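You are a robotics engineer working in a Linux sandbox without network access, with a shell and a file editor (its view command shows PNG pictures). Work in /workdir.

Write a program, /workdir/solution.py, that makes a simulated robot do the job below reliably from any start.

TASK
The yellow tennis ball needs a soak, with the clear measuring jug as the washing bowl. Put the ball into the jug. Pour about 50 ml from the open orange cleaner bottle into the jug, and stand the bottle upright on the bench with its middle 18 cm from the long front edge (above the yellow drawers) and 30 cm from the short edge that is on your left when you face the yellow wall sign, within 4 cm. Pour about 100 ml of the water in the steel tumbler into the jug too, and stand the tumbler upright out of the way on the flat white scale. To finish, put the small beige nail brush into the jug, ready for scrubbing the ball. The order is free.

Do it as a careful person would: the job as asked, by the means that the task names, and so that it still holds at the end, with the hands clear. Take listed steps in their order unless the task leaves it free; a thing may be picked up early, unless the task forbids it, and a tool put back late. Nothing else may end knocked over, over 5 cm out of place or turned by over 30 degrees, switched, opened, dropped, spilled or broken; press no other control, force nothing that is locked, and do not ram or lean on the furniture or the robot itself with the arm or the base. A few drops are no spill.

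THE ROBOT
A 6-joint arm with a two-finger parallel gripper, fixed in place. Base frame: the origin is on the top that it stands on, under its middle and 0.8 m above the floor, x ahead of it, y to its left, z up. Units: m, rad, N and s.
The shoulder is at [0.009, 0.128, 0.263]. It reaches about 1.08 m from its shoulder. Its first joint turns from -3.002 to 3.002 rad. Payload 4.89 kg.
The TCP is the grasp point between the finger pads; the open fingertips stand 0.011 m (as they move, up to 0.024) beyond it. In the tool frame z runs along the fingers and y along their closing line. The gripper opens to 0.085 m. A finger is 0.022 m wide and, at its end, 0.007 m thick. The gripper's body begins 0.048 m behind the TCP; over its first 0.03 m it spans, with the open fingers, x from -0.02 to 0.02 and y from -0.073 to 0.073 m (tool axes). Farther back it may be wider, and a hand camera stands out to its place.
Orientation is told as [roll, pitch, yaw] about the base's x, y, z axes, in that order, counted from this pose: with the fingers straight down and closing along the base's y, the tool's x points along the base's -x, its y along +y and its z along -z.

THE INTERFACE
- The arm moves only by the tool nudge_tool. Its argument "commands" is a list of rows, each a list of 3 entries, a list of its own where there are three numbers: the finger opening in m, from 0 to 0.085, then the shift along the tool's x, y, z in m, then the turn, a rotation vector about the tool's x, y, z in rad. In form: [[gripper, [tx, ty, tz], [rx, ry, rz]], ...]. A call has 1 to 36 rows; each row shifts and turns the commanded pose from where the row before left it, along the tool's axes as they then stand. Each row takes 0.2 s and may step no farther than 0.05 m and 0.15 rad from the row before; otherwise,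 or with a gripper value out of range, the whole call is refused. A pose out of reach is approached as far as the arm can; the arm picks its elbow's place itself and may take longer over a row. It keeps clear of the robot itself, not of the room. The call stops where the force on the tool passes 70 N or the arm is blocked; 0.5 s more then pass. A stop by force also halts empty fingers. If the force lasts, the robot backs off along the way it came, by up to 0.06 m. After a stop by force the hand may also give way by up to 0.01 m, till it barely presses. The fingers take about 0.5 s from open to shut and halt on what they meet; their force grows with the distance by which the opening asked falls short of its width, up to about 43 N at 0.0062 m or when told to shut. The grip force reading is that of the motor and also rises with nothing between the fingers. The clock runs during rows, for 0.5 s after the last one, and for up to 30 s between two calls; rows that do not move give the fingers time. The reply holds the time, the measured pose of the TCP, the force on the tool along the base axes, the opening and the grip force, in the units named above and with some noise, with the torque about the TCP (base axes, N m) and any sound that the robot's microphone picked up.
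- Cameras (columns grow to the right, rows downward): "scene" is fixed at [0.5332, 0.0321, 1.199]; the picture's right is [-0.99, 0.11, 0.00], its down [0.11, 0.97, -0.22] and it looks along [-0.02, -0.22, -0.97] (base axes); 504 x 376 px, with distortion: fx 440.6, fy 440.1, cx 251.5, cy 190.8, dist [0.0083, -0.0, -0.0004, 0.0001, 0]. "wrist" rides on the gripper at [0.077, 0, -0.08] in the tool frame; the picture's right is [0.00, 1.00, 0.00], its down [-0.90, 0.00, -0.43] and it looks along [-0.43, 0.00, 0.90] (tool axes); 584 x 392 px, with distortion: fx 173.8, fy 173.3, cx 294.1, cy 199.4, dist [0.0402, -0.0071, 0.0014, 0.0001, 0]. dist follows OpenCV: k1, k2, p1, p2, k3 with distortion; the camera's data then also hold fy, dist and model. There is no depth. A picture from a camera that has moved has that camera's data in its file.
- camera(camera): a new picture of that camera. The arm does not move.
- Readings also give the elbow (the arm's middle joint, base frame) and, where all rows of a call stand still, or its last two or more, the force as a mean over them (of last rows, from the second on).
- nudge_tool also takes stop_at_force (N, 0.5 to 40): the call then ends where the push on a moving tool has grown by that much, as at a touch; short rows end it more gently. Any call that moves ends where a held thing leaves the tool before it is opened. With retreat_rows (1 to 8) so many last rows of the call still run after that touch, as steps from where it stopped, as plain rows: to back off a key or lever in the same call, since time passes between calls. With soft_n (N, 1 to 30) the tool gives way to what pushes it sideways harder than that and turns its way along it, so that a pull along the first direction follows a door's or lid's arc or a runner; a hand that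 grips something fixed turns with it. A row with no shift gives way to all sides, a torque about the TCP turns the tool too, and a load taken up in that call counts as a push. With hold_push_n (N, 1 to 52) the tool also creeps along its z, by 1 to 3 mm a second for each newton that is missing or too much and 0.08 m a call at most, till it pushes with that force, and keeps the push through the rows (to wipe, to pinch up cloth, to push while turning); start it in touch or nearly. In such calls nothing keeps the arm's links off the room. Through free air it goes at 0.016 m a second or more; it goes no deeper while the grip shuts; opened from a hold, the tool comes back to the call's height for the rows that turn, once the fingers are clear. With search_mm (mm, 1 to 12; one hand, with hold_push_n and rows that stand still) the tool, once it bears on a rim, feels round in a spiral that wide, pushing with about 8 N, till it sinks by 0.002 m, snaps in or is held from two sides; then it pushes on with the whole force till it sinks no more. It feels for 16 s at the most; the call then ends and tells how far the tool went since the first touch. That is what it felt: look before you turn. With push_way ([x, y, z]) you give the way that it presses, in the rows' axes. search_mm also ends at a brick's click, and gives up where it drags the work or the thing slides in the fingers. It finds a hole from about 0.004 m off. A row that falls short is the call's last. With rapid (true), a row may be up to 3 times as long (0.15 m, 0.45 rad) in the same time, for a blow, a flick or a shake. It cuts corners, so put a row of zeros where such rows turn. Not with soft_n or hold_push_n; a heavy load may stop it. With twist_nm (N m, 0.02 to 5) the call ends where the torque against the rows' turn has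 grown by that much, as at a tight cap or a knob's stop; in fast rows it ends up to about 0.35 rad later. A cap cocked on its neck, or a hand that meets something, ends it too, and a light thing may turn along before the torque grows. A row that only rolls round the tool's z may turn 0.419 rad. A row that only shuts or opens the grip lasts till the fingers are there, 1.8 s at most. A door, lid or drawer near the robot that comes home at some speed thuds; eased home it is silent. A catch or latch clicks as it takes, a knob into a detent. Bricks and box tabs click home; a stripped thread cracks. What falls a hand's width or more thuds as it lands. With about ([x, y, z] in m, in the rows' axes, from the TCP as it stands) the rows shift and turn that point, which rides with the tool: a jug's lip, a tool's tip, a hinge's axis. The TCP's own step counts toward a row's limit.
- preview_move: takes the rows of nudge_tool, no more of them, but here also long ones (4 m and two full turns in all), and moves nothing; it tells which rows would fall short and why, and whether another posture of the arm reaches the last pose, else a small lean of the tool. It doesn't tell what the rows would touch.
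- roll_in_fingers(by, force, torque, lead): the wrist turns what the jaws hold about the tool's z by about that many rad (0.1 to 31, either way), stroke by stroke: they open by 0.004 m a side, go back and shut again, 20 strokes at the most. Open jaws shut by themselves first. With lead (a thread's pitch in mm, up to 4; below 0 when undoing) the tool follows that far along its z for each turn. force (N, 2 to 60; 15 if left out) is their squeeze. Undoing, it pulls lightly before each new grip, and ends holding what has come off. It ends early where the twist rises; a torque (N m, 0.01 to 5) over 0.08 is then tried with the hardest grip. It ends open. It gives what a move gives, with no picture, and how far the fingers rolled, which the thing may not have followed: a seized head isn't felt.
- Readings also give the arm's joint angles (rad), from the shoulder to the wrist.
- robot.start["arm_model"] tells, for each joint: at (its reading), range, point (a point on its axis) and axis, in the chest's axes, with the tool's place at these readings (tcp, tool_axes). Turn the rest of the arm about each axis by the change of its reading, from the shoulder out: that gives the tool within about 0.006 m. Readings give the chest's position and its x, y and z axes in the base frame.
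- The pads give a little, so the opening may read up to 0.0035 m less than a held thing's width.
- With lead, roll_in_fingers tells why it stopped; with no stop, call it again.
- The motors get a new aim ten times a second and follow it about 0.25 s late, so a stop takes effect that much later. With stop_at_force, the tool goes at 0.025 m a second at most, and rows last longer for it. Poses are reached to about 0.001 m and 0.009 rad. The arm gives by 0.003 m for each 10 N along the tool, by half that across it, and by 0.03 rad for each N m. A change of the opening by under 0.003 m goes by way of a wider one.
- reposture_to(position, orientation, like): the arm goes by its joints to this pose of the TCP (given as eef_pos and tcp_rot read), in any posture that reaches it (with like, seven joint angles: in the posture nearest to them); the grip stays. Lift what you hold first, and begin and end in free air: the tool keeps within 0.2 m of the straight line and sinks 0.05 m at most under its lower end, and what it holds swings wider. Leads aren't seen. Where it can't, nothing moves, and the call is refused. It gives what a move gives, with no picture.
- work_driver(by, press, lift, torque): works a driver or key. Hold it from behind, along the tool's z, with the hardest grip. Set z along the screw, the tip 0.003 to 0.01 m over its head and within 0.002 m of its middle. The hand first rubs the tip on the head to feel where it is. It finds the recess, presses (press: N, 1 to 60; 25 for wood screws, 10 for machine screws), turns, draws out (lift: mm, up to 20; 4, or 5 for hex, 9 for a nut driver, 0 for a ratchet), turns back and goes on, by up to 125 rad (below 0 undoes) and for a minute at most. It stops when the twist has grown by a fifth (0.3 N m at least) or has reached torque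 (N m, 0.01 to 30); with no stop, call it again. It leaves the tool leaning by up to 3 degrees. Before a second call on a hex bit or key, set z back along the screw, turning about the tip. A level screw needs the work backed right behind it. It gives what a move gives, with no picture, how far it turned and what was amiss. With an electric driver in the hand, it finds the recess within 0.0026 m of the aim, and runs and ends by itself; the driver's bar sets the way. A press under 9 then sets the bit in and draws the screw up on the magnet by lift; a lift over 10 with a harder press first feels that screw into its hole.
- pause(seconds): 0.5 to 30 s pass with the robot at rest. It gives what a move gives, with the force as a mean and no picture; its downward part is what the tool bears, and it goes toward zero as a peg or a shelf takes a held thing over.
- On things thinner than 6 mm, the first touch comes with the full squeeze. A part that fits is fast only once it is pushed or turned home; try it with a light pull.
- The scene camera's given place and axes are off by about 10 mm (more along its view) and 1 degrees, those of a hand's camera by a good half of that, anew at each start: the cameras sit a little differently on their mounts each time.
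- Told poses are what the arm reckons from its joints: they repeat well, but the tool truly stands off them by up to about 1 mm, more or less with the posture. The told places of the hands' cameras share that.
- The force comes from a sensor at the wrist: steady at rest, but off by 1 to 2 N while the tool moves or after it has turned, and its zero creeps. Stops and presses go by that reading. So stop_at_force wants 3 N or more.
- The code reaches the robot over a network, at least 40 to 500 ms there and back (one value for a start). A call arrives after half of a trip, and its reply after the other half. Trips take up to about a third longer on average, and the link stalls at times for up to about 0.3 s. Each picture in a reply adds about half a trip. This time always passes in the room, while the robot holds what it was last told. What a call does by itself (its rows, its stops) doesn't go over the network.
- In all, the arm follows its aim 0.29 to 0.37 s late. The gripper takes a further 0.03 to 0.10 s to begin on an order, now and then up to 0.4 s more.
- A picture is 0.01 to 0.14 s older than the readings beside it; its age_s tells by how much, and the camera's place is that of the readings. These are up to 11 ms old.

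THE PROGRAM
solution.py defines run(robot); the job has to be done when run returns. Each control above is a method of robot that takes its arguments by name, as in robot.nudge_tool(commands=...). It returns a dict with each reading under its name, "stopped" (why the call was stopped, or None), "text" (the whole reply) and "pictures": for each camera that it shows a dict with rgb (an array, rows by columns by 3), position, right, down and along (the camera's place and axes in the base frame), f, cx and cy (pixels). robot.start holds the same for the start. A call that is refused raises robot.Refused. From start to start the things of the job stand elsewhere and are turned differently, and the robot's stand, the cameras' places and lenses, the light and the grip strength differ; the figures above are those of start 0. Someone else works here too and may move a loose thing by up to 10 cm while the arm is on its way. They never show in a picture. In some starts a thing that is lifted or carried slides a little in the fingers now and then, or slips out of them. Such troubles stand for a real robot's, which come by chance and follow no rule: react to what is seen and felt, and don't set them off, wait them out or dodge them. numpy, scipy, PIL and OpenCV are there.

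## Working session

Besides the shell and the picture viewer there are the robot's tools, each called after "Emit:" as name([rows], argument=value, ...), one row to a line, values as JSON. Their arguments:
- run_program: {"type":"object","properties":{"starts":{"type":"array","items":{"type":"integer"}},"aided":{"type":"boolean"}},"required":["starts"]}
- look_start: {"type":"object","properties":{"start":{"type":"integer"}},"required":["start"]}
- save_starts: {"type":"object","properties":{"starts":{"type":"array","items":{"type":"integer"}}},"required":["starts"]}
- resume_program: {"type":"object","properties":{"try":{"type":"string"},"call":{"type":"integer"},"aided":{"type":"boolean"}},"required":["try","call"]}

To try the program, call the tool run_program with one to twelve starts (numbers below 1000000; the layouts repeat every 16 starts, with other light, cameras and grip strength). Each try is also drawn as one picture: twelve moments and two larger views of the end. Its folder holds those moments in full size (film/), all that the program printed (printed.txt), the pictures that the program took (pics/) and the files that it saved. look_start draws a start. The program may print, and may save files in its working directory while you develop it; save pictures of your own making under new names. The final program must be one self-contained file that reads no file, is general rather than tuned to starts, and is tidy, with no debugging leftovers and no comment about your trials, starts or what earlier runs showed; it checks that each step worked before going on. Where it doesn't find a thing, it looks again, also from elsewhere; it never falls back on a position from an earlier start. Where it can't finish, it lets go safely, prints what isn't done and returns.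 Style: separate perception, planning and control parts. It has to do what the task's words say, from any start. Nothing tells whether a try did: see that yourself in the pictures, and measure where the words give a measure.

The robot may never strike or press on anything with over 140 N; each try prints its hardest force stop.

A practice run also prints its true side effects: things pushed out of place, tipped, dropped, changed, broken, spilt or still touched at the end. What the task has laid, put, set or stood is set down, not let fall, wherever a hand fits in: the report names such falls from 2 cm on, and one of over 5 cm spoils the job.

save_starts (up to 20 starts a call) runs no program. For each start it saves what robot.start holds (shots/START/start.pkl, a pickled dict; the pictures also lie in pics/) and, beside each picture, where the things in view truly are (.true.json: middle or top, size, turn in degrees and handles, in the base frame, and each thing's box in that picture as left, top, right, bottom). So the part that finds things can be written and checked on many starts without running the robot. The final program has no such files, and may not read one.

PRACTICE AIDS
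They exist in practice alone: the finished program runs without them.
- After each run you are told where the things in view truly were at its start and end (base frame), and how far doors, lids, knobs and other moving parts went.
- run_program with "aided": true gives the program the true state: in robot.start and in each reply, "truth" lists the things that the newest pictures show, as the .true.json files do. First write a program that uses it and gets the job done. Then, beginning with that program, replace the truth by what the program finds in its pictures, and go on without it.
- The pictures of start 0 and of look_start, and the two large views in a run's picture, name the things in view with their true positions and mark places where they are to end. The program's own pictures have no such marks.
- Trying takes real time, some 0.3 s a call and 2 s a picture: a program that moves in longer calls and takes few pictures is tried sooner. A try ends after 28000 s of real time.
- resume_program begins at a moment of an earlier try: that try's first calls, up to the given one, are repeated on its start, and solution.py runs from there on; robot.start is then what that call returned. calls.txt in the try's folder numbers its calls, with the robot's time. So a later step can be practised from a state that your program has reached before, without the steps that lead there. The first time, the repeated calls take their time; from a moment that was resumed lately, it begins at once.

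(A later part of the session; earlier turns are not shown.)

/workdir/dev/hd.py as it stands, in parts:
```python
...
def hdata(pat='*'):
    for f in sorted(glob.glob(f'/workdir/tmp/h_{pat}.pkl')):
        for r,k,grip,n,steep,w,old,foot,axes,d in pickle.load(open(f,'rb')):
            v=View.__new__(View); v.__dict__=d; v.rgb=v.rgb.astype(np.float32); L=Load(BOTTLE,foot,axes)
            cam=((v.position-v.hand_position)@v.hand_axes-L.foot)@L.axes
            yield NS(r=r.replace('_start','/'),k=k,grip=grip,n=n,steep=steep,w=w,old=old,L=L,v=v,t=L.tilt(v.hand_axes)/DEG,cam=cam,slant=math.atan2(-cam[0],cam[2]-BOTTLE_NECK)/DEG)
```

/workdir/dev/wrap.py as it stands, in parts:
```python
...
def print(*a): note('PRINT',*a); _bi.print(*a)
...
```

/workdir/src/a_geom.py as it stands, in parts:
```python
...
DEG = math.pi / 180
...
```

```bash
cd /workdir && cat src/h_ctrl.py && cat dev/weigh.py dev/xw.py dev/wrap.py dev/rep.sh dev/weights.py dev/ed.py
```

```text
# ======================================================================================
# Control
# ======================================================================================

ROW_TIME = 0.2
MAX_ROWS = 36


class Slipped(Mishap):
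    """What the hand held has left it."""

    def __init__(self, kind):
        super().__init__(f"the {kind.name} slipped out of the fingers")
        self.kind = kind


class Sagged(Mishap):
    """The load lies badly in the fingers, and has to be taken anew."""


class Blocked(Mishap):
    """The hand did not get where it was sent."""

    def __init__(self, reason, goal):
        super().__init__(reason)
        self.goal = goal


@dataclass(frozen=True)
class Pace:
    speed: float
    turn_speed: float


FREE, CARRY, GENTLE = Pace(0.2, 0.6), Pace(0.12, 0.4), Pace(0.06, 0.2)
CREEP, FEEL = Pace(0.012, 0.1), Pace(0.008, 0.1)


class Hand:
    """Moves the arm along paths, works the fingers and takes pictures."""

    def __init__(self, robot, kinematics):
        self.robot, self.kinematics = robot, kinematics
        self.opening = FULL_OPENING
        self.load = None
        self._take(robot.start)
        self.pose = self._measured_pose()
        self.camera = Camera(robot.start["pictures"]["wrist"], self.position, self.axes)

    def _take(self, reply):
        self.reading = reply
        self.position = np.array(reply["eef_pos"], float)
        self.axes = Rotation.from_euler("xyz", reply["tcp_rot"]).as_matrix() * [-1, 1, -1]
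        self.width = reply["gripper_width"]

    def _measured_pose(self):
        return self.kinematics.unwound(Pose.from_axes(self.position, self.axes))

    def _send(self, poses, **options):
        """One call through these poses; tells why it was stopped, if it was."""
        rows, position, axes = [], self.position, self.axes
        for pose in poses:
            rows.append([float(self.opening), ((pose.position - position) @ axes).tolist(),
                         turn_between(axes, pose.axes).tolist()])
            position, axes = pose.position, pose.axes
        try:
            self._take(self.robot.nudge_tool(commands=rows, **options))
        except self.robot.Refused as refusal:
            raise Blocked(f"a move was refused: {refusal}", poses[-1]) from refusal
        stopped = self.reading["stopped"]
        short = (np.linalg.norm(self.position - position) > 0.008
                 or np.linalg.norm(turn_between(self.axes, axes)) > 0.05)
        self.pose = self._measured_pose() if stopped or short else poses[-1]
        self._check_load(stopped)
        return stopped or ("the arm fell short" if short else None)

    def _check_load(self, stopped):
        """Tells by the fingers' opening whether the load is still where they took it."""
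        if not self.load:
            return
        if "left the tool" in (stopped or ""):
            self._take(self.robot.pause(seconds=1))
        kind, grip = self.load.kind, GRIPS[self.load.kind]
        if self.width < min(grip.widths[0], grip.squeeze + 0.005):
            self.load = None
            raise Slipped(kind)
        if self.barely_holds() and not self.load.slack:
            self.load = self.load.out_of_sight()
            raise Sagged(f"the {kind.name} hangs by its end")

    def barely_holds(self):
        return self.width < GRIPS[self.load.kind].widths[0]

    @staticmethod
    def _timed(path, pace):
        """Lists of one pose for each row, call by call, that ease in and out along a path."""
        table = np.array([np.append(pose.position, pose.angles) for pose in path])
        steps = np.diff(table, axis=0)
        times = np.append(0, np.cumsum(1e-6 + np.maximum(
            np.linalg.norm(steps[:, :3], axis=1) / pace.speed,
            np.linalg.norm(steps[:, 3:], axis=1) / pace.turn_speed)))
        calls = math.ceil(times[-1] / ROW_TIME / (MAX_ROWS - 4))
        count = math.ceil(times[-1] / ROW_TIME / calls) + 2
        speeds = np.minimum(np.minimum(np.arange(count), np.arange(count)[::-1]) + 1, 3)
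        shares = np.append(np.cumsum(speeds) / speeds.sum(), 1.0)
        for call in range(calls):
            moments = (call + shares) * times[-1] / calls
            rows = np.column_stack([np.interp(moments, times, column) for column in table.T])
            yield [Pose(row[:3], *row[3:]) for row in rows]

    def follow(self, path, pace, touch=None):
        """Goes along a path. With a touch force it may end early, and tells whether it did."""
        if (np.allclose(path[0].position, path[-1].position, atol=1e-4)
                and np.allclose(path[0].angles, path[-1].angles, atol=1e-4)):
            return False
        options = {"stop_at_force": touch} if touch else {}
        for poses in self._timed(path, pace):
            stopped = self._send(poses, **options)
            if stopped and touch and "as was asked" in stopped:
                return True
            if stopped:
                self._retrace(path)
                raise Blocked(stopped, path[-1])
        return False

    def _retrace(self, path):
        """Goes back to the start of a path that the hand has got stuck on."""
        reached = np.argmin([np.linalg.norm(pose.position - self.position) + 0.1 * np.linalg.norm(
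            turn_between(pose.axes, self.axes)) for pose in path])
        here = replace(self.pose, heading=path[reached].heading
                       + wrap(self.pose.heading - path[reached].heading))
        for poses in self._timed([here] + path[:max(reached, 1)][::-1], GENTLE):
            if self._send(poses):
                break

    def move(self, goal, pace, touch=None, pivot=np.zeros(3)):
        goal = replace(goal, heading=self.pose.heading + wrap(goal.heading - self.pose.heading))
        return self.follow(line(self.pose, goal, pivot), pace, touch)

    def travel(self, goal, planner):
        for path in planner.route(self.pose, goal, planner.body(self.width, self.load)):
            self.follow(path, CARRY if self.load else FREE)

    def holds(self, kind):
        return self.load is not None and self.load.kind is kind

    def set_opening(self, opening, steps=1):
        """Shuts or opens the fingers; in several steps it goes more softly."""
        for self.opening in np.linspace(self.width, opening, steps + 1)[1:].clip(0, FULL_OPENING):
            self._send([self.pose] * (4 if steps == 1 else 1))

    def wait(self, seconds):
        self._take(self.robot.pause(seconds=seconds))
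        self._check_load(self.reading["stopped"])

    def look(self):
        view = View(self.robot.camera(camera="wrist")["pictures"]["wrist"], self.camera, self.width)
        if self.load:
            view.clear &= view.uncovered(self.load.hulls(), 10)
        return view


def _weigh(job):
    """dev only: the bottle on the scale, and a picture of the display"""
    sc, hand = job.scout, job.hand
    job.take(BOTTLE)
    home = sc.things[BOTTLE].foot
    job.set_down(sc.where(SCALE).to_base(SCALE_PAN), SCALE)
    d = sc.things[SCALE].to_base(np.array([0.09, 0, 0.018]))
    for v in sc._views([d + 0.36 * UP, d + 0.42 * UP, d + 0.48 * UP] + list(d + ring(.08, .45, 4)), d + ring(0.04, 0, 8)):
        mark('weigh'); hand.look(); break
    return home


_pour0 = Job.pour
def _pour(self, dose):
    _pour0(self, dose)
    if dose is CLEANER:
        self.persist(_weigh, self)
Job.pour = _pour


import pickle as _pk, traceback as _tb, builtins as _bi, time as _tm
_LOG=[]; _NOTES=[]; _TAG=['']; _LAST=[None]; _CALLS=[0]; _TRUE={}
def _fmt(a):
    if isinstance(a,(float,np.floating)): return '%.3g'%a if abs(a)<100 else '%.0f'%a
    if isinstance(a,np.ndarray): return np.array2string(a,precision=1,suppress_small=True)
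    return str(a)
def note(*a): _NOTES.append('%5.1f c%d #%d '%(_LAST[0]['time'] if _LAST[0] else 0,_CALLS[0],len(_LOG)-1)+' '.join(map(_fmt,a)))
def mark(t): _TAG[0]=t
def print(*a): note('PRINT',*a); _bi.print(*a)
class _Spy:
    def __init__(s,r):
        s.r=r; s.start=r.start; s.Refused=r.Refused; s.keep(r.start)
    def keep(s,x):
        _LAST[0]={k:v for k,v in x.items() if k not in('pictures','truth','text')}
        if x.get('stopped'): note('STOPPED' if 'as was asked' not in x['stopped'] else 'touch',x['stopped'][:70],np.array(x['eef_pos'])*1000,np.array(x['wrist_force']))
        for l in x.get('text','').split('\n'):
            if l.startswith(('heard','out of reach')): note(l)
        return x
    def nudge_tool(s,**k): _CALLS[0]+=1; return s.keep(s.r.nudge_tool(**k))
    def pause(s,**k): _CALLS[0]+=1; return s.keep(s.r.pause(**k))
    def camera(s,camera):
        _CALLS[0]+=1; r=s.r.camera(camera=camera); _LOG.append((_TAG[0] or 'n%d'%len(_LOG),camera,dict(r,reading=_LAST[0],load=_JOB[0].hand.load and (_JOB[0].hand.load.kind.name,_JOB[0].hand.load.foot,_JOB[0].hand.load.axes)))); _TAG[0]=''; return r
_JOB=[]
def _after(cls,name,f):
    old=getattr(cls,name) if not isinstance(cls,dict) else cls[name]
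    def new(*a,**k):
        r=old(*a,**k); f(r,*a,**k); return r
    if isinstance(cls,dict): cls[name]=new
    else: setattr(cls,name,new)
_after(Job,'__init__',lambda r,s,robot:_JOB.append(s))
_after(globals(),'find_thing',lambda t,k,c,cells:note('found',k.name,t.foot[:2]*1000,t.yaw/DEG,t.match,len(c)))
_after(globals(),'area_in_jug',lambda a,j,c,l,z:note('area',l.__name__,a*1e4))
_after(Finder,'refine',lambda t,s,t0:len(s.views)==1 and note('watch',t.kind.name,(t.foot-t0.foot)[:2]*1000,(t.yaw-t0.yaw)/DEG,t.match))
_after(Planner,'grasp',lambda r,s,t,now:note('grasp',t.kind.name,r[0].angles/DEG,(r[0].position-t.foot)*1000))
_after(Planner,'set_down',lambda r,s,l,g,now,sup:note('set_down',r[0].angles/DEG,(r[0].to_base(l.foot)-g)*1000,'z',r[0].position[2]*1000))
_after(Job,'close_in',lambda r,s,*a:note('width',s.hand.width,s.hand.reading['grip_force']))
_after(Job,'let_run',lambda r,s,p,t:note('ran',p.heading/DEG,'aim %.2f got %.2f'%(t/DEG,s.hand.load.tilt(s.hand.axes)/DEG)))
def _tr(r,s,view=None,standing=False):
    L=s.hand.load
    if L: note('track lean %.1f tilt %.1f'%(L.upright_lean/DEG,L.tilt(s.hand.axes)/DEG),-L.foot@L.axes*1000,r,'LOST' if L.slack else '')
    _tr.last=L
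_tr.last=None
_after(Job,'track',_tr)
_run=run
def run(robot):
    t0=_tm.process_time()
    try: _run(_Spy(robot))
    except Exception: note(_tb.format_exc()); _bi.print(_tb.format_exc()[-400:])
    finally:
        note('cpu',_tm.process_time()-t0)
        _pk.dump(_LOG,open('log.pkl','wb')); open('notes.txt','w').write('\n'.join(_NOTES)+'\n')
        j=_JOB[0]; b=j.scout.bench
        if b: _pk.dump((j.hand.camera.mount_error,b.corner,b.front)+tuple((t.foot,t.yaw) for t in [j.scout.things.get(SCALE)] if t),open('cal.pkl','wb'))
_after(Account,'before_go',lambda r,s,a:note('ACCOUNT',s.dose.liquid,np.array(a),'full',s.full,'left',s.left))
_after(Account,'after_go',lambda r,s,t,a:note('ACCOUNT',s.dose.liquid,np.array(a),'tilt %.2f'%(t/DEG),'left',s.left,'surplus',s.surplus,'poured',s.poured))
_after(Job,'feel_down',lambda r,s,p:note('felt',r*1000))
#!/bin/sh
cd /workdir; python3 dev/disp.py "$@"; for s in "$@"; do echo == $s; grep -E "ACCOUNT|PRINT|STOPPED|heard|out of reach|LOST|Traceback" runs/$s/notes.txt | grep -v -E "PRINT (Poured|The job)" | cut -c1-140; done
def sub(f,a,b):
    f='/workdir/'+f; s=open(f).read(); assert s.count(a)>=1,(f,a); open(f,'w').write(s.replace(a,b,1))
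def between(f,a,b,new):
    f='/workdir/'+f; s=open(f).read(); i=s.index(a); j=s.index(b,i) if b else len(s); open(f,'w').write(s[:i]+new+s[j:])
```

```bash
cd /workdir && ls dev runs | head -150; cat dev/weights.py; echo ----; cat dev/t_h0.py; echo ----; cat dev/hd.py; echo ---; cat dev/show3.py; cat dev/disp.py
```

```text
dev:
base.py
bot.py
cam.py
ctl0.py
disp.py
e1.py
e2.py
e3.py
e4.py
e5.py
e6.py
e7.py
e8.py
e9.py
ed.py
hd.py
kin.py
ld.py
mont.py
plot.py
rep.sh
s0.py
s1.py
sheet.py
show.py
show2.py
show3.py
t_b0.py
t_b1.py
t_b2.py
t_b3.py
t_b4.py
t_br.py
t_br2.py
t_br3.py
t_br4.py
t_dbg.py
t_dbg2.py
t_dbg3.py
t_edge.py
t_el.py
t_fa.py
t_g3.py
t_g4.py
t_g5.py
t_g6.py
t_g7.py
t_g8.py
t_gauge.py
t_gauge2.py
t_h0.py
t_h1.py
t_h2.py
t_h3.py
t_h4.py
t_map.py
t_mc.py
t_mc2.py
t_mc3.py
t_mouth.py
t_plan.py
t_self.py
t_trk.py
t_tum.py
t_tum2.py
t_tum3.py
t_w0.py
t_w1.py
t_watch.py
weigh.py
weights.py
wrap.py
x1.py
x2.py
x3.py
x4.py
x5.py
x52.py
x6.py
x7.py
x8.py
xw.py

runs:
002_start1
003_start0
004_start0
004_start16
005_start0
006_start0
007_start0
008_start0
009_start0
010_start0
011_start0
011_start10
011_start11
011_start16
011_start2
011_start32
012_start10
013_start0
013_start1
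013_start10
013_start11
013_start2
013_start3
013_start4
013_start5
013_start6
013_start7
013_start8
013_start9
014_start13
014_start14
014_start15
015_start0
015_start2
015_start3
015_start7
016_start3
017_start0
018_start0
018_start10
018_start3
018_start5
019_start13
019_start2
019_start5
019_start8
020_start8
021_start0
022_start1
022_start10
022_start12
022_start13
022_start15
022_start3
022_start6
022_start8
023_start1
024_start1
024_start12
024_start4
024_start9
025_start12
026_start13
027_start12
027_start13
----
exec(open('/workdir/dev/ld.py').read())
W={'024_start1':348,'024_start4':333,'024_start9':345,'026_start13':324,'027_start12':344,'027_start13':333,'027_start20':342,'027_start23':333,'027_start27':338,'027_start30':339,'028_start15':323,'028_start17':342,'028_start18':336,'028_start20':331,'028_start21':337,'028_start24':338,'028_start26':337,'028_start9':334,'030_start33':330,'030_start35':314,'030_start38':322,'030_start42':330,'031_start40':329,'031_start47':326,'031_start43':336,'031_start44':333,'031_start45':323,'031_start51':344,'031_start36':331,'031_start34':0}
exec(open('/workdir/dev/weights.py').read())
import os
for r,w in W.items():
    f=f'/workdir/tmp/h_{r}.pkl'
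    if os.path.exists(f): continue
    V,b=loadlog(r); n=0; was=False; D=[]; grip=0; held=False; steep=0
    for k,v in enumerate(V):
        if not(v.load and v.load.kind is BOTTLE): held=False; continue
        grip+=not held; held=True
        t=v.load.tilt(v.hand_axes)/DEG
        if t>90: n+=not was; steep=t if not was else max(steep,t); was=True; continue
        was=False
        if t>74:
            L,x=bottle_in_hand(v,v.load,False)
            if L: D.append([r,k,grip,n,steep,0,x,L.foot,L.axes,dict(v.__dict__,camera=None,clear=None,load=None,truth=None,rgb=v.rgb.astype(np.uint8))])
    for d in D: d[5]=386 if d[3]==0 else w if d[3]==n else 0
    pickle.dump(D,open(f,'wb')); print(r,len(D),n,flush=True)
----
exec(open('/workdir/dev/ld.py').read())
from types import SimpleNamespace as NS
def hdata(pat='*'):
    for f in sorted(glob.glob(f'/workdir/tmp/h_{pat}.pkl')):
        for r,k,grip,n,steep,w,old,foot,axes,d in pickle.load(open(f,'rb')):
            v=View.__new__(View); v.__dict__=d; v.rgb=v.rgb.astype(np.float32); L=Load(BOTTLE,foot,axes)
            cam=((v.position-v.hand_position)@v.hand_axes-L.foot)@L.axes
            yield NS(r=r.replace('_start','/'),k=k,grip=grip,n=n,steep=steep,w=w,old=old,L=L,v=v,t=L.tilt(v.hand_axes)/DEG,cam=cam,slant=math.atan2(-cam[0],cam[2]-BOTTLE_NECK)/DEG)
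---
exec(open('/workdir/dev/ld.py').read())
# crops round the mouth with the gauge's line: show3.py run:k ...
ims=[];names=[];R={}
for a in sys.argv[1:]:
    r,k=a.split(':'); k=int(k)
    if r not in R: R[r]=loadlog(r)[0]
    v=R[r][k]; L,w=bottle_in_hand(v,v.load,False)
    im=big(v.rgb,2).copy()
    P=lambda p:v.project(v.from_tool(L.to_tool(p)))
    draw(im,P(ring(BOTTLE_MOUTH,BOTTLE_HEIGHT,120)),(0,255,0),2); draw(im,P(ring(BOTTLE_MOUTH,BOTTLE_NECK,60)),(255,255,255),2)
    o=np.arange(.04,.017,-.002); draw(im,P(np.column_stack([o,0*o,.2473-o/.541])),(255,0,255),2)
    c=(P(np.array([[0,0,BOTTLE_HEIGHT]]))[0]*2).astype(int); ims.append(im[max(c[1]-190,0):c[1]+130,c[0]-170:c[0]+170]*1.3)
    cam=((v.position-v.hand_position)@v.hand_axes-L.foot)@L.axes
    names.append('%s t%.1f w%s sl%.0f'%(a[9:],L.tilt(v.hand_axes)/DEG,w and round(w),math.atan2(-cam[0],cam[2]-BOTTLE_NECK)/DEG)); print(names[-1],(cam*1e3).round(1))
save(ims,4,names=names)
exec(open('/workdir/dev/ld.py').read())
# rectified scale displays: the last picture that shows it, and all pictures tagged 'weigh'
ims=[];names=[]
for r in sys.argv[1:]:
    V,b=loadlog(r); C=pickle.load(open(f'/workdir/runs/{r}/cal.pkl','rb'))
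    if len(C)>3: sc=Thing(SCALE,*C[3])
    else: sc=truething([v.truth for v in V if 'kitchen scale pan' in v.truth][-1],SCALE)
    y,x=np.meshgrid(np.arange(-.05,.05,.0007),np.arange(.065,.11,.0007)); P=sc.to_base(np.dstack([x,y,0*x+.018]))
    ok=[k for k,v in enumerate(V) if v.sees(P).mean()>.97 and v.depth(P).mean()<.55 and v.position[2]>.2]
    for k in [k for k in ok if V[k].tag=='weigh']+ok[-1:]:
        im=V[k].sample(V[k].rgb,P); ims.append(np.pad(im*200/np.percentile(im,90),((18,0),(0,4),(0,0)))); names.append('%s %s'%(r.replace('_start','/'),'bot' if V[k].tag=='weigh' else k))
save(ims,8,names=names)
```

```bash
cd /workdir && for s in runs/031*; do echo == $s; grep -E "ACCOUNT cleaner|ran " $s/notes.txt | head -8| cut -c1-160; done
```

```text
== runs/031_start34
 96.2 c54 #25 ACCOUNT cleaner [376.2 377.7 387.3] full 386 left 386
129.1 c69 #32 ran 230 aim 94.58 got 94.82
138.3 c76 #35 ACCOUNT cleaner [302.4 309.  298.1] tilt 94.83 left 306 surplus -35.6 poured 80.3
244.1 c131 #56 ran 90 aim 70.68 got 70.92
271.0 c147 #63 ran 90 aim 70.85 got 70.84
421.6 c228 #93 PRINT Not done: pour the cleaner, since too much cleaner ran out.
== runs/031_start36
115.9 c54 #25 ACCOUNT cleaner [382.5 381.5 383.9] full 384 left 384
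152.4 c69 #32 ran 260 aim 94.64 got 94.41
163.2 c76 #35 ACCOUNT cleaner [347.6 345.7 348.1] tilt 94.37 left 348 surplus -4.92 poured 36.1
199.9 c91 #42 ran 260 aim 94.94 got 94.99
210.8 c98 #45 ACCOUNT cleaner [331.2 331.4 337.3] tilt 94.97 left 332 surplus -5.67 poured 51.8
404.1 c185 #77 ran 280 aim 70.50 got 70.78
== runs/031_start40
105.5 c54 #25 ACCOUNT cleaner [379.7] full 386 left 386
139.8 c69 #32 ran 100 aim 94.58 got 94.38
149.5 c76 #35 ACCOUNT cleaner [] tilt 94.34 left 353 surplus 0 poured 32.6
183.9 c91 #42 ran 100 aim 95.07 got 94.78
193.9 c98 #45 ACCOUNT cleaner [] tilt 94.75 left 343 surplus 0 poured 42.6
228.5 c113 #52 ran 100 aim 95.07 got 95.04
238.2 c120 #55 ACCOUNT cleaner [] tilt 95.01 left 337 surplus 0 poured 49.3
411.0 c206 #87 ran 210 aim 70.68 got 70.36
== runs/031_start43
120.8 c55 #25 ACCOUNT cleaner [383.5 387.6 387.3] full 386 left 386
159.1 c70 #32 ran 100 aim 94.58 got 94.31
170.8 c77 #35 ACCOUNT cleaner [361.2 362.8 367.5] tilt 94.27 left 362 surplus 6.61 poured 24
209.2 c92 #42 ran 100 aim 95.31 got 95.37
221.0 c99 #45 ACCOUNT cleaner [337.6 329.6 340.4] tilt 95.32 left 337 surplus 7.65 poured 49.5
420.8 c186 #77 ran 90 aim 70.68 got 70.84
453.4 c202 #84 ran 90 aim 69.45 got 69.40
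== runs/031_start44
105.3 c54 #25 ACCOUNT cleaner [383.4 381.  380.9] full 383 left 383
140.3 c69 #32 ran 270 aim 94.64 got 94.60
150.4 c76 #35 ACCOUNT cleaner [342.  341.8 347.3] tilt 94.58 left 345 surplus -2.92 poured 38.8
185.8 c91 #42 ran 270 aim 95.01 got 94.88
195.8 c98 #45 ACCOUNT cleaner [329.4 335.4 335. ] tilt 94.88 left 335 surplus -4.91 poured 48.2
375.3 c185 #77 ran 70 aim 70.68 got 70.78
404.5 c201 #84 ran 70 aim 69.97 got 70.07
== runs/031_start45
111.8 c53 #25 ACCOUNT cleaner [399.  391.  382.1] full 386 left 386
150.2 c68 #32 ran 270 aim 94.58 got 94.37
161.8 c75 #35 ACCOUNT cleaner [366.1 373.2 373.9] tilt 94.30 left 370 surplus 15.2 poured 16.3
200.4 c90 #42 ran 270 aim 95.67 got 95.52
212.1 c97 #45 ACCOUNT cleaner [349.7 351.5 359.4] tilt 95.46 left 351 surplus 25.1 poured 35.4
250.8 c112 #52 ran 270 aim 96.03 got 96.01
262.6 c119 #55 ACCOUNT cleaner [328.7 331.4 332.8] tilt 95.98 left 332 surplus 19.6 poured 53.9
464.9 c205 #87 ran 240 aim 70.15 got 70.18
== runs/031_start47
347.5 c178 #73 ACCOUNT cleaner [385.7 381.8 386. ] full 386 left 386
384.4 c193 #80 ran 300 aim 94.58 got 94.41
395.4 c200 #83 ACCOUNT cleaner [343.  348.2 336.7] tilt 94.37 left 346 surplus -7.06 poured 40.4
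432.6 c215 #90 ran 300 aim 94.76 got 94.63
443.6 c222 #93 ACCOUNT cleaner [322.7 328.5 333.3] tilt 94.59 left 331 surplus -16.2 poured 55
650.8 c320 #132 ran 230 aim 70.68 got 70.63
683.2 c336 #139 ran 230 aim 71.38 got 71.20
== runs/031_start51
114.3 c53 #25 ACCOUNT cleaner [381.7 383.4 387.8] full 386 left 386
153.3 c68 #32 ran 250 aim 94.58 got 94.42
165.2 c75 #35 ACCOUNT cleaner [341.5 339.4 337.5] tilt 94.35 left 340 surplus -12.8 poured 45.5
371.5 c162 #67 ran 120 aim 70.68 got 70.29
404.8 c178 #74 ran 120 aim 70.33 got 70.33
```

```bash
cd /workdir && grep -n -E "track|grasp|width|ACCOUNT|ran" runs/031_start34/notes.txt | head -48 | cut -c1-150; echo; grep -n -E "track|grasp|width|ACCOUNT|ran|PRINT" runs/031_start47/notes.txt | head -90 | cut -c1-150
```

```text
7: 40.4 c23 #11 grasp bottle [215.8  58.    0. ] [  2.4   1.8 148. ]
16: 65.2 c33 #15 width 0.0612 42.7
17: 65.2 c34 #16 track lean 58.0 tilt 0.3 [ -5.    0.6 147.9] None 
18: 72.3 c37 #17 track lean 56.9 tilt 0.8 [ -4.9   1.  150.3] None 
19: 76.0 c39 #18 track lean 56.9 tilt 0.5 [ -4.9   0.9 150.3] None 
20: 83.8 c42 #19 track lean 56.9 tilt 49.7 [ -4.9   0.9 150.3] None 
23: 85.8 c44 #20 track lean 56.9 tilt 56.2 [ -4.9   0.9 150.3] None 
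26: 87.9 c46 #21 track lean 56.9 tilt 61.7 [ -4.9   0.9 150.3] None 
29: 90.8 c48 #22 track lean 56.9 tilt 76.0 [ -4.9   0.9 150.3] None 
32: 92.8 c50 #23 track lean 56.9 tilt 82.3 [ -4.9   0.9 150.3] 376 
35: 94.5 c52 #24 track lean 56.9 tilt 83.7 [ -4.9   0.9 150.3] 378 
38: 96.2 c54 #25 track lean 56.9 tilt 86.2 [ -4.9   0.9 150.3] 387 
40: 96.2 c54 #25 ACCOUNT cleaner [376.2 377.7 387.3] full 386 left 386
41: 97.8 c56 #26 track lean 56.9 tilt 86.5 [ -4.9   0.9 150.3] 387 
42:102.6 c59 #27 track lean 56.9 tilt 94.7 [ -4.9   1.  150.2] None 
43:105.3 c61 #28 track lean 56.9 tilt 94.7 [ -4.9   1.  150.3] None 
44:109.0 c63 #29 track lean 56.9 tilt 94.7 [ -4.9   1.  150.3] None 
45:113.7 c65 #30 track lean 56.9 tilt 94.8 [ -4.9   1.  150.3] None 
46:120.4 c67 #31 track lean 56.9 tilt 94.8 [ -4.9   1.  150.2] None 
47:129.1 c69 #32 track lean 56.9 tilt 94.8 [ -4.9   1.  150.2] None 
48:129.1 c69 #32 ran 230 aim 94.58 got 94.82
49:135.1 c72 #33 track lean 56.9 tilt 83.9 [ -4.9   0.9 150.3] 302 
50:136.7 c74 #34 track lean 56.9 tilt 82.5 [ -4.9   0.9 150.3] 309 
51:138.3 c76 #35 track lean 56.9 tilt 80.8 [ -4.9   1.  150.2] 298 
52:138.3 c76 #35 ACCOUNT cleaner [302.4 309.  298.1] tilt 94.83 left 306 surplus -35.6 poured 80.3
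55:165.9 c83 #36 track lean 55.9 tilt 0.9 [ -4.8   0.9 152.9] None 
56:168.8 c85 #37 track lean 55.9 tilt 0.4 [ -4.8   0.9 152.9] None 
57:171.0 c87 #38 track lean 55.9 tilt 0.3 [ -4.8   1.  152.9] None 
66:192.8 c99 #42 grasp tumbler [90. 35.  0.] [ 0.  0. 77.]
75:208.2 c109 #46 width 0.0668 40.4
76:208.2 c110 #47 track lean 35.0 tilt 0.2 [-1.8  0.6 77.3] None 
77:215.2 c113 #48 track lean 36.1 tilt 0.9 [-1.3  0.6 77.3] 159 
78:220.1 c115 #49 track lean 37.8 tilt 1.9 [-0.6  0.4 77.2] 153 
79:224.7 c118 #50 track lean 37.0 tilt 9.1 [-1.3  0.6 77.1] 155 
82:227.6 c120 #51 track lean 36.8 tilt 23.8 [-1.3  0.6 77.3] 155 
85:230.3 c122 #52 track lean 39.5 tilt 36.7 [ 0.1  0.4 77.4] 153 
88:230.3 c122 #52 ACCOUNT water [155.  154.6 152.5] full 155 left 155
89:234.4 c124 #53 track lean 39.5 tilt 62.5 [-0.4  0.5 77.6] None 
90:239.2 c127 #54 track lean 39.5 tilt 70.9 [-0.9  0.6 78.9] None 
91:241.4 c129 #55 track lean 39.5 tilt 70.9 [-0.8  0.6 78.8] None 
92:244.1 c131 #56 track lean 39.5 tilt 70.9 [-0.9  0.6 78.8] None 
93:244.1 c131 #56 ran 90 aim 70.68 got 70.92
94:252.2 c134 #57 track lean 36.1 tilt 32.3 [-2.2  0.6 77.5] 75.1 
95:254.2 c136 #58 track lean 35.8 tilt 29.8 [-1.8  0.5 77.7] 74.9 
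96:256.3 c138 #59 track lean 35.8 tilt 23.9 [-1.8  0.5 77.8] 75.7 
97:256.3 c138 #59 ACCOUNT water [75.1 74.9 75.7] tilt 67.18 left 75 surplus 0.973 poured 80
98:261.3 c140 #60 track lean 35.8 tilt 62.9 [-2.1  0.5 79. ] None 
99:266.1 c143 #61 track lean 35.8 tilt 70.8 [-2.2  0.5 79.4] None 

7: 46.2 c23 #11 grasp bottle [235.  58.   0.] [  1.7   2.5 148. ]
16: 73.6 c33 #15 width 0.0614 34.4
17: 73.6 c34 #16 track lean 58.0 tilt 0.4 [ -5.2   2.4 146.4] None 
18: 81.4 c37 #17 track lean 57.9 tilt 0.1 [ -5.2   2.4 146.5] None 
19: 85.5 c39 #18 track lean 56.0 tilt 1.9 [ -5.    1.8 153.3] None 
20: 94.2 c42 #19 track lean 56.0 tilt 50.0 [ -5.    1.8 153.3] None 
23: 96.8 c44 #20 track lean 55.9 tilt 56.1 [ -5.    1.8 153.4] None 
26: 99.4 c46 #21 track lean 55.9 tilt 62.0 [ -5.    1.8 153.4] None 
29:102.8 c48 #22 track lean 55.9 tilt 75.9 [ -5.    1.8 153.4] None 
32:105.5 c50 #23 track lean 55.9 tilt 82.0 [ -5.    1.8 153.4] None 
35:107.7 c52 #24 track lean 55.9 tilt 83.9 [ -5.    1.8 153.4] None 
37:109.9 c54 #25 track lean 55.9 tilt 86.1 [ -5.    1.8 153.4] None 
39:120.9 c56 #25 PRINT Trying again, since the cleaner does not show in the bottle.
41:132.2 c61 #26 track lean 54.0 tilt 1.8 [ -4.8   1.9 157.1] None 
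42:135.6 c63 #27 track lean 54.0 tilt 0.2 [ -4.8   1.8 157. ] None 
43:138.3 c65 #28 track lean 54.0 tilt 0.1 [ -4.8   1.8 157.1] None 
47:156.4 c71 #28 grasp bottle [300.  58.   0.] [ -1.5   2.6 148. ]
50:160.5 c74 #29 PRINT Trying again, since the bottle does not show where it was.
52:175.8 c85 #35 grasp bottle [293.3  58.    0. ] [ -1.2   2.8 148. ]
61:192.7 c95 #39 width 0.0614 34.4
62:192.7 c96 #40 track lean 58.0 tilt 0.3 [ -5.2   2.2 146.4] None 
63:200.6 c99 #41 track lean 57.4 tilt 0.6 [ -5.1   1.9 153.1] None 
64:204.5 c101 #42 track lean 57.4 tilt 0.1 [ -5.1   1.9 153.2] None 
65:213.1 c104 #43 track lean 57.3 tilt 49.7 [ -5.1   1.8 153.2] None 
68:215.7 c106 #44 track lean 57.2 tilt 56.0 [ -5.1   1.8 153.2] None 
71:218.3 c108 #45 track lean 57.2 tilt 61.9 [ -5.1   1.8 153.2] None 
74:221.7 c110 #46 track lean 57.1 tilt 76.0 [ -5.1   1.8 153.3] None 
77:224.3 c112 #47 track lean 57.1 tilt 82.0 [ -5.1   1.8 153.3] None 
80:226.5 c114 #48 track lean 57.1 tilt 84.2 [ -5.1   1.8 153.3] None 
82:228.7 c116 #49 track lean 57.0 tilt 85.9 [ -5.1   1.8 153.3] None 
84:239.8 c118 #49 PRINT Trying again, since the cleaner does not show in the bottle.
86:249.6 c123 #50 track lean 54.8 tilt 2.3 [ -4.9   1.7 160.3] None 
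87:253.0 c125 #51 track lean 54.8 tilt 0.1 [ -4.9   1.7 160.3] None 
88:255.7 c127 #52 track lean 54.8 tilt 0.1 [ -4.9   1.7 160.3] None 
92:273.7 c133 #52 grasp bottle [300.  58.   0.] [ -1.5   2.6 148. ]
95:277.8 c136 #53 PRINT Trying again, since the bottle does not show where it was.
97:293.2 c147 #59 grasp bottle [303.3  58.    0. ] [ -1.6   2.5 148. ]
106:311.7 c157 #63 width 0.0611 34.5
107:311.7 c158 #64 track lean 58.0 tilt 0.2 [ -5.5   2.2 146.6] None 
108:319.6 c161 #65 track lean 58.0 tilt 0.1 [ -5.5   2.2 146.6] None 
109:323.2 c163 #66 track lean 58.0 tilt 0.1 [ -5.5   2.1 146.6] None 
110:331.9 c166 #67 track lean 58.0 tilt 50.0 [ -5.5   2.1 146.6] None 
113:334.5 c168 #68 track lean 58.0 tilt 55.9 [ -5.5   2.1 146.6] None 
116:337.1 c170 #69 track lean 58.0 tilt 62.2 [ -5.5   2.1 146.6] None 
119:340.5 c172 #70 track lean 58.0 tilt 76.0 [ -5.5   2.1 146.7] None 
122:343.1 c174 #71 track lean 58.0 tilt 81.9 [ -5.5   2.1 146.7] 386 
125:345.3 c176 #72 track lean 58.0 tilt 83.8 [ -5.5   2.1 146.7] 382 
127:347.5 c178 #73 track lean 58.0 tilt 86.2 [ -5.5   2.1 146.7] 386 
129:347.5 c178 #73 ACCOUNT cleaner [385.7 381.8 386. ] full 386 left 386
130:349.7 c180 #74 track lean 58.0 tilt 86.5 [ -5.5   2.1 146.7] 384 
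131:355.3 c183 #75 track lean 58.0 tilt 94.5 [ -5.5   2.1 146.7] None 
132:358.5 c185 #76 track lean 58.0 tilt 94.5 [ -5.5   2.1 146.7] None 
133:362.8 c187 #77 track lean 58.0 tilt 94.5 [ -5.5   2.1 146.7] None 
134:368.0 c189 #78 track lean 57.9 tilt 94.4 [ -5.5   2.1 146.7] None 
135:375.2 c191 #79 track lean 57.9 tilt 94.4 [ -5.5   2.1 146.8] None 
136:384.4 c193 #80 track lean 57.9 tilt 94.4 [ -5.5   2.1 146.8] None 
137:384.4 c193 #80 ran 300 aim 94.58 got 94.41
138:391.1 c196 #81 track lean 57.9 tilt 84.3 [ -5.5   2.1 146.8] 343 
139:393.2 c198 #82 track lean 57.9 tilt 82.3 [ -5.5   2.1 146.8] 348 
140:395.4 c200 #83 track lean 57.9 tilt 81.1 [ -5.5   2.1 146.8] 337 
141:395.4 c200 #83 ACCOUNT cleaner [343.  348.2 336.7] tilt 94.37 left 346 surplus -7.06 poured 40.4
142:397.9 c202 #84 track lean 57.9 tilt 86.7 [ -5.5   2.1 146.8] 348 
143:403.5 c205 #85 track lean 57.9 tilt 94.6 [ -5.5   2.  146.8] None 
144:406.7 c207 #86 track lean 57.9 tilt 94.6 [ -5.5   2.  146.8] None 
145:411.0 c209 #87 track lean 57.9 tilt 94.6 [ -5.5   2.  146.8] None 
146:416.2 c211 #88 track lean 57.9 tilt 94.6 [ -5.5   2.  146.8] None 
147:423.4 c213 #89 track lean 57.9 tilt 94.6 [ -5.5   2.  146.8] None 
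148:432.6 c215 #90 track lean 57.8 tilt 94.6 [ -5.5   2.  146.9] None 
149:432.6 c215 #90 ran 300 aim 94.76 got 94.63
150:439.3 c218 #91 track lean 57.8 tilt 84.0 [ -5.5   2.  146.9] 323 
151:441.5 c220 #92 track lean 57.8 tilt 82.5 [ -5.5   2.  146.9] 329 
152:443.6 c222 #93 track lean 57.8 tilt 81.2 [ -5.5   2.  146.9] 333 
153:443.6 c222 #93 ACCOUNT cleaner [322.7 328.5 333.3] tilt 94.59 left 331 surplus -16.2 poured 55
154:454.2 c224 #93 PRINT Poured about 55 ml of cleaner.
156:465.2 c228 #94 track lean 57.8 tilt 0.0 [ -5.5   2.  146.9] None 
157:468.5 c230 #95 track lean 57.8 tilt 0.0 [ -5.5   2.  146.8] None 
158:471.3 c232 #96 track lean 57.8 tilt 0.0 [ -5.5   2.  146.9] None 
162:492.7 c242 #99 grasp bottle [240.  58.   0.] [  1.5   2.6 148. ]
171:511.3 c252 #103 width 0.0611 34.8
172:511.3 c253 #104 track lean 58.0 tilt 0.1 [ -4.5   1.8 146.6] None 
174:538.8 c260 #105 track lean 45.0 tilt 13.1 [ -3.4   1.5 168.9] None 
175:542.6 c262 #106 track lean 45.0 tilt 0.2 [ -3.4   1.5 169. ] None 
176:545.3 c264 #107 track lean 45.0 tilt 0.4 [ -3.4   1.5 168.9] None 
182:566.3 c273 #109 PRINT Trying again, since the bottle does not show where it was.
189:585.9 c288 #118 grasp tumbler [230.  35.   0.] [ 0.  0. 77.]
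198:609.4 c298 #122 width 0.067 32.8
199:609.4 c299 #123 track lean 35.0 tilt 0.1 [-2.7  1.6 76.5] None 
200:617.2 c302 #124 track lean 36.8 tilt 2.1 [-1.7  1.5 76.6] 158 
201:622.2 c304 #125 track lean 36.1 tilt 0.8 [-2.2  1.4 76.4] 156 
202:627.6 c307 #126 track lean 36.0 tilt 10.2 [-2.1  1.4 76.5] 156 
```

```bash
cd /workdir && cat > dev/t_h5.py <<'E'
exec(open('/workdir/dev/hd.py').read())
from collections import defaultdict
G=defaultdict(list)
for d in hdata(): G[d.r,d.grip].append(d)
for (r,g),D in G.items():
    d=D[0]
    camtool=(d.v.position-d.v.hand_position)@d.v.hand_axes
    s=' '.join('%.0f:%s'%(x.t,'-' if x.old is None else '%+.0f'%(x.old-x.w) if x.w else '?') for x in D if x.t>78)
    print(r,g,'gp',(d.L.grasp_point*1e3).round(1),'lean %.1f'%(d.L.upright_lean/DEG),'cam',(d.cam*1e3).round(0),'sl %.0f'%d.slant,'|',s)
E
python3 dev/t_h5.py; grep -n "BOTTLE_\(MOUTH\|NECK\|HEIGHT\|LIP\)" src/d_things.py src/[a-c]*.py | head
```

```text
024/1 1 gp [ -7.3   1.9 154.6] lean 37.3 cam [  7.  -7. 260.] sl -10 | 80:- 82:- 84:- 86:- 88:-
024/1 2 gp [ -3.9   1.7 148.5] lean 52.7 cam [-18.  -8. 254.] sl 26 | 80:- 82:- 84:- 86:- 88:-
024/1 3 gp [ -3.7   1.8 147.8] lean 58.4 cam [-28.  -7. 251.] sl 39 | 80:-8 82:-5 84:-4 85:-1 88:-
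024/1 4 gp [ -3.9   1.9 155.5] lean 55.3 cam [-23.  -7. 260.] sl 28 | 80:- 82:- 84:- 86:- 88:-
024/1 5 gp [ -4.8   2.1 148.7] lean 48.9 cam [-12.  -7. 254.] sl 17 | 80:- 82:- 84:- 86:- 88:- 87:- 87:- 85:- 83:- 81:-
024/1 6 gp [ -3.6   1.8 147.6] lean 58.8 cam [-29.  -7. 251.] sl 40 | 80:-5 83:-7 85:-3 87:- 89:-
024/1 7 gp [ -3.8   2.4 151.8] lean 45.3 cam [ -4.  -7. 258.] sl 5 | 80:- 83:- 85:- 87:- 89:-
024/1 8 gp [ -4.2   1.7 147.5] lean 53.9 cam [-20.  -7. 252.] sl 30 | 80:+6 83:-3 85:-13 87:-10 89:-
024/4 1 gp [-6.000e+00 -1.000e-01  1.481e+02] lean 45.2 cam [-15.  -5. 271.] sl 16 | 79:- 82:- 83:- 85:- 88:-
024/4 2 gp [-3.700e+00 -1.000e-01  1.475e+02] lean 53.6 cam [-31.  -5. 267.] sl 31 | 80:-17 81:-20 83:-1 85:-8 87:-
024/4 3 gp [-3.200e+00 -1.000e-01  1.465e+02] lean 61.9 cam [-47.  -5. 261.] sl 47 | 79:- 82:+2 84:+6 85:+4 88:-
024/4 4 gp [ -4.4  -0.3 154.5] lean 49.5 cam [-23.  -4. 276.] sl 21 | 79:- 81:- 83:- 86:- 87:-
024/4 5 gp [ -4.7  -0.2 148.4] lean 48.1 cam [-20.  -5. 270.] sl 20 | 79:- 82:- 84:- 85:- 88:- 87:- 87:- 84:- 83:- 80:-
024/4 6 gp [ -4.4  -0.2 146.8] lean 57.6 cam [-40.  -5. 265.] sl 40 | 79:-17 83:-4 85:-1 86:+1 89:-
024/4 7 gp [ -2.2   1.8 151.1] lean 46.0 cam [-13.  -6. 273.] sl 13 | 79:- 82:- 84:- 86:- 88:-
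024/4 8 gp [ -4.   -0.3 147.2] lean 52.6 cam [-29.  -4. 268.] sl 30 | 79:-4 83:-33 85:-11 87:-8 89:-
024/9 1 gp [ -6.2   1.5 154.3] lean 38.3 cam [  3.  -7. 266.] sl -3 | 80:- 82:- 84:- 86:- 87:-
024/9 2 gp [ -2.8   1.1 152.8] lean 53.3 cam [-23.  -7. 263.] sl 26 | 80:- 82:- 84:- 86:- 88:-
024/9 3 gp [ -4.    1.2 147. ] lean 62.5 cam [-42.  -6. 253.] sl 49 | 80:- 82:- 83:- 86:- 88:-
024/9 4 gp [ -5.    3.4 194.7] lean 85.6 cam [-81.  -5. 277.] sl 53 | 104:- 109:- 110:- 111:- 83:- 90:- 86:- 83:- 85:-
024/9 5 gp [ -5.1   1.2 148.3] lean 48.8 cam [-16.  -7. 260.] sl 21 | 80:- 81:- 84:- 85:- 88:- 87:- 86:- 85:- 82:- 81:-
024/9 6 gp [ -3.1   1.2 149.9] lean 57.8 cam [-32.  -7. 258.] sl 38 | 80:-8 82:-4 85:-4 87:- 88:-
024/9 7 gp [ -4.8   1.6 151.8] lean 45.9 cam [-11.  -7. 264.] sl 13 | 80:- 83:- 85:- 87:- 88:-
024/9 8 gp [ -4.3   1.2 147.5] lean 54.0 cam [-26.  -7. 258.] sl 33 | 80:-7 83:-12 85:-4 87:-10 89:-
027/12 1 gp [ -5.4   1.3 146.7] lean 57.9 cam [-26.   2. 244.] sl 44 | 82:-3 84:+3 86:+5 86:+4 84:-0 83:-2 81:-6
027/13 1 gp [ -5.5   0.9 147.7] lean 52.5 cam [-23.  -3. 258.] sl 30 | 82:-10 84:-10 86:-4 87:-8 84:-4 83:-7 81:-0
027/20 1 gp [ -4.4   2.  147.2] lean 57.6 cam [-34.   5. 253.] sl 43 | 82:-3 84:-2 86:+7 86:+7 84:-1 83:-4 81:-8
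027/23 1 gp [ -3.5   0.9 147.1] lean 58.0 cam [-32.   0. 263.] sl 35 | 82:+5 84:+4 86:+2 86:+2 84:? 82:? 81:? 87:- 84:? 82:? 81:? 87:- 84:+0 82:+11 81:+1
027/27 1 gp [ -3.3   1.2 146.3] lean 58.0 cam [-27.  -2. 246.] sl 42 | 82:+0 84:-1 86:+1 86:+1 84:? 83:? 81:? 87:? 84:+3 82:+1 81:-2
027/30 1 gp [ -5.3   2.1 146.9] lean 57.4 cam [-32.  -3. 253.] sl 42 | 82:-3 84:-0 86:+2 86:+2 84:? 82:? 81:? 87:? 84:-5 83:-2 81:-4
028/15 1 gp [ -2.8   0.9 146.3] lean 53.9 cam [-27.   5. 263.] sl 30 | 82:-12 84:-9 86:-14 87:- 84:? 83:? 81:? 88:- 84:-7 83:-0 81:+3
028/17 1 gp [ -3.5   0.7 147.3] lean 58.0 cam [-36.  -2. 256.] sl 43 | 82:+2 84:+2 86:+2 86:+2 84:? 83:? 81:? 87:? 84:+4 83:-1 81:-2
028/18 1 gp [ -3.7   0.8 147.3] lean 58.0 cam [-31.   2. 263.] sl 34 | 82:-5 84:-2 86:-2 86:-2 84:? 83:? 81:? 87:? 84:+2 83:-8 81:+0
028/20 1 gp [ -4.1   1.9 147.7] lean 57.6 cam [-34.   4. 253.] sl 43 | 82:-2 84:-1 86:-1 86:-1 84:? 82:? 81:? 87:- 84:? 82:? 81:? 87:- 84:-2 82:-1 81:-4
028/21 1 gp [ -4.5  -0.2 146.9] lean 56.9 cam [-38.   2. 263.] sl 40 | 82:+4 84:+1 86:+6 86:+4 84:? 83:? 81:? 87:? 84:+4 83:-1 81:+3
028/24 1 gp [ -3.3   2.  147.2] lean 56.5 cam [-36.   4. 261.] sl 39 | 82:-4 84:+1 86:+1 86:+4 84:? 82:? 81:? 87:? 84:+1 82:-2 81:-5
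028/26 1 gp [ -5.5   2.3 148.2] lean 58.0 cam [-36.  -3. 264.] sl 38 | 82:+2 84:+0 86:+1 86:+1 84:? 83:? 81:? 87:? 84:+2 83:+8 81:+7
028/9 1 gp [ -4.6   1.4 147.4] lean 54.5 cam [-27.  -7. 257.] sl 34 | 82:-0 84:+0 86:-1 86:+0 84:? 82:? 81:? 87:? 84:-1 83:-5 81:+7
030/33 4 gp [-10.    0.8 149.5] lean 36.3 cam [  1.   4. 260.] sl -1 | 82:- 84:- 86:- 87:- 84:- 83:- 81:- 87:- 84:- 83:- 81:-
030/35 1 gp [ -9.8   1.6 155.9] lean 45.6 cam [-12.  -6. 262.] sl 15 | 82:- 84:- 86:-
030/35 4 gp [-10.4   0.7 149.8] lean 40.9 cam [ -4.  -7. 256.] sl 6 | 82:- 84:- 86:- 87:- 84:- 83:- 81:- 87:- 84:- 83:- 81:-
030/38 3 gp [ -9.6   2.4 149.1] lean 40.9 cam [ -6.   2. 256.] sl 9 | 82:- 84:- 86:-
030/38 4 gp [ -9.7   2.2 149.3] lean 37.6 cam [  0.   1. 255.] sl -0 | 82:- 84:- 86:- 87:- 84:- 83:- 81:- 87:- 84:- 83:- 81:-
030/42 4 gp [-10.5   0.6 148.7] lean 38.8 cam [  2.   1. 257.] sl -3 | 82:- 84:- 86:- 86:- 84:- 82:- 81:- 87:- 84:- 82:- 81:-
031/34 1 gp [ -4.9   0.9 150.5] lean 56.9 cam [-27.   2. 259.] sl 33 | 82:-12 84:-9 86:+2 86:+2 84:? 82:? 81:?
031/36 1 gp [ -3.5   1.3 145.9] lean 56.7 cam [-30.  -2. 260.] sl 35 | 82:-4 84:-5 86:-2 87:-4 84:? 83:? 81:? 87:? 84:+2 83:+2 81:+6
031/40 1 gp [ -7.8  -1.9 147.9] lean 58.0 cam [-37.  -1. 250.] sl 48 | 82:- 84:- 86:-7 87:-4 84:- 82:- 81:- 87:- 84:- 83:- 81:- 87:? 84:- 83:- 81:-
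031/43 1 gp [ -3.6   0.5 147.8] lean 58.1 cam [-36.   6. 258.] sl 41 | 82:-2 84:+1 87:+0 87:+0 84:? 83:? 81:? 87:- 84:+3 83:-5 81:+4
031/44 1 gp [ -6.3   2.7 147. ] lean 56.0 cam [-24.   3. 255.] sl 33 | 82:-1 84:-6 86:-6 87:- 84:? 83:? 81:? 87:- 84:-2 83:+4 81:+3
031/45 1 gp [ -3.2   0.9 147.6] lean 58.7 cam [-30.  -1. 257.] sl 37 | 82:+11 84:+5 86:-4 87:+2 84:? 83:? 81:? 88:- 84:? 83:? 81:? 88:- 84:+6 83:+9 81:+12
031/47 1 gp [ -5.    1.8 153.3] lean 56.0 cam [-18.  -1. 261.] sl 22 | 82:- 84:- 86:-
031/47 2 gp [ -5.1   1.8 153.2] lean 57.2 cam [-20.  -1. 261.] sl 25 | 82:- 84:- 86:-
031/47 3 gp [ -5.5   2.1 146.6] lean 58.1 cam [-22.  -0. 254.] sl 31 | 82:-0 84:-4 86:-0 87:-4 84:? 83:? 81:? 87:? 84:-1 83:+4 81:+9
031/51 1 gp [ -5.1   1.3 146.4] lean 58.0 cam [-29.  -3. 255.] sl 37 | 82:-4 84:-4 86:+2 86:+0 84:-2 83:-3 81:-4
src/d_things.py:11:BOTTLE_NECK, BOTTLE_HEIGHT, BOTTLE_LIP, BOTTLE_MOUTH = 0.217, 0.233, 0.248, 0.0165
src/d_things.py:93:               np.vstack([ring(BOTTLE_MOUTH, 0.2), ring(BOTTLE_MOUTH, BOTTLE_HEIGHT)])],
```

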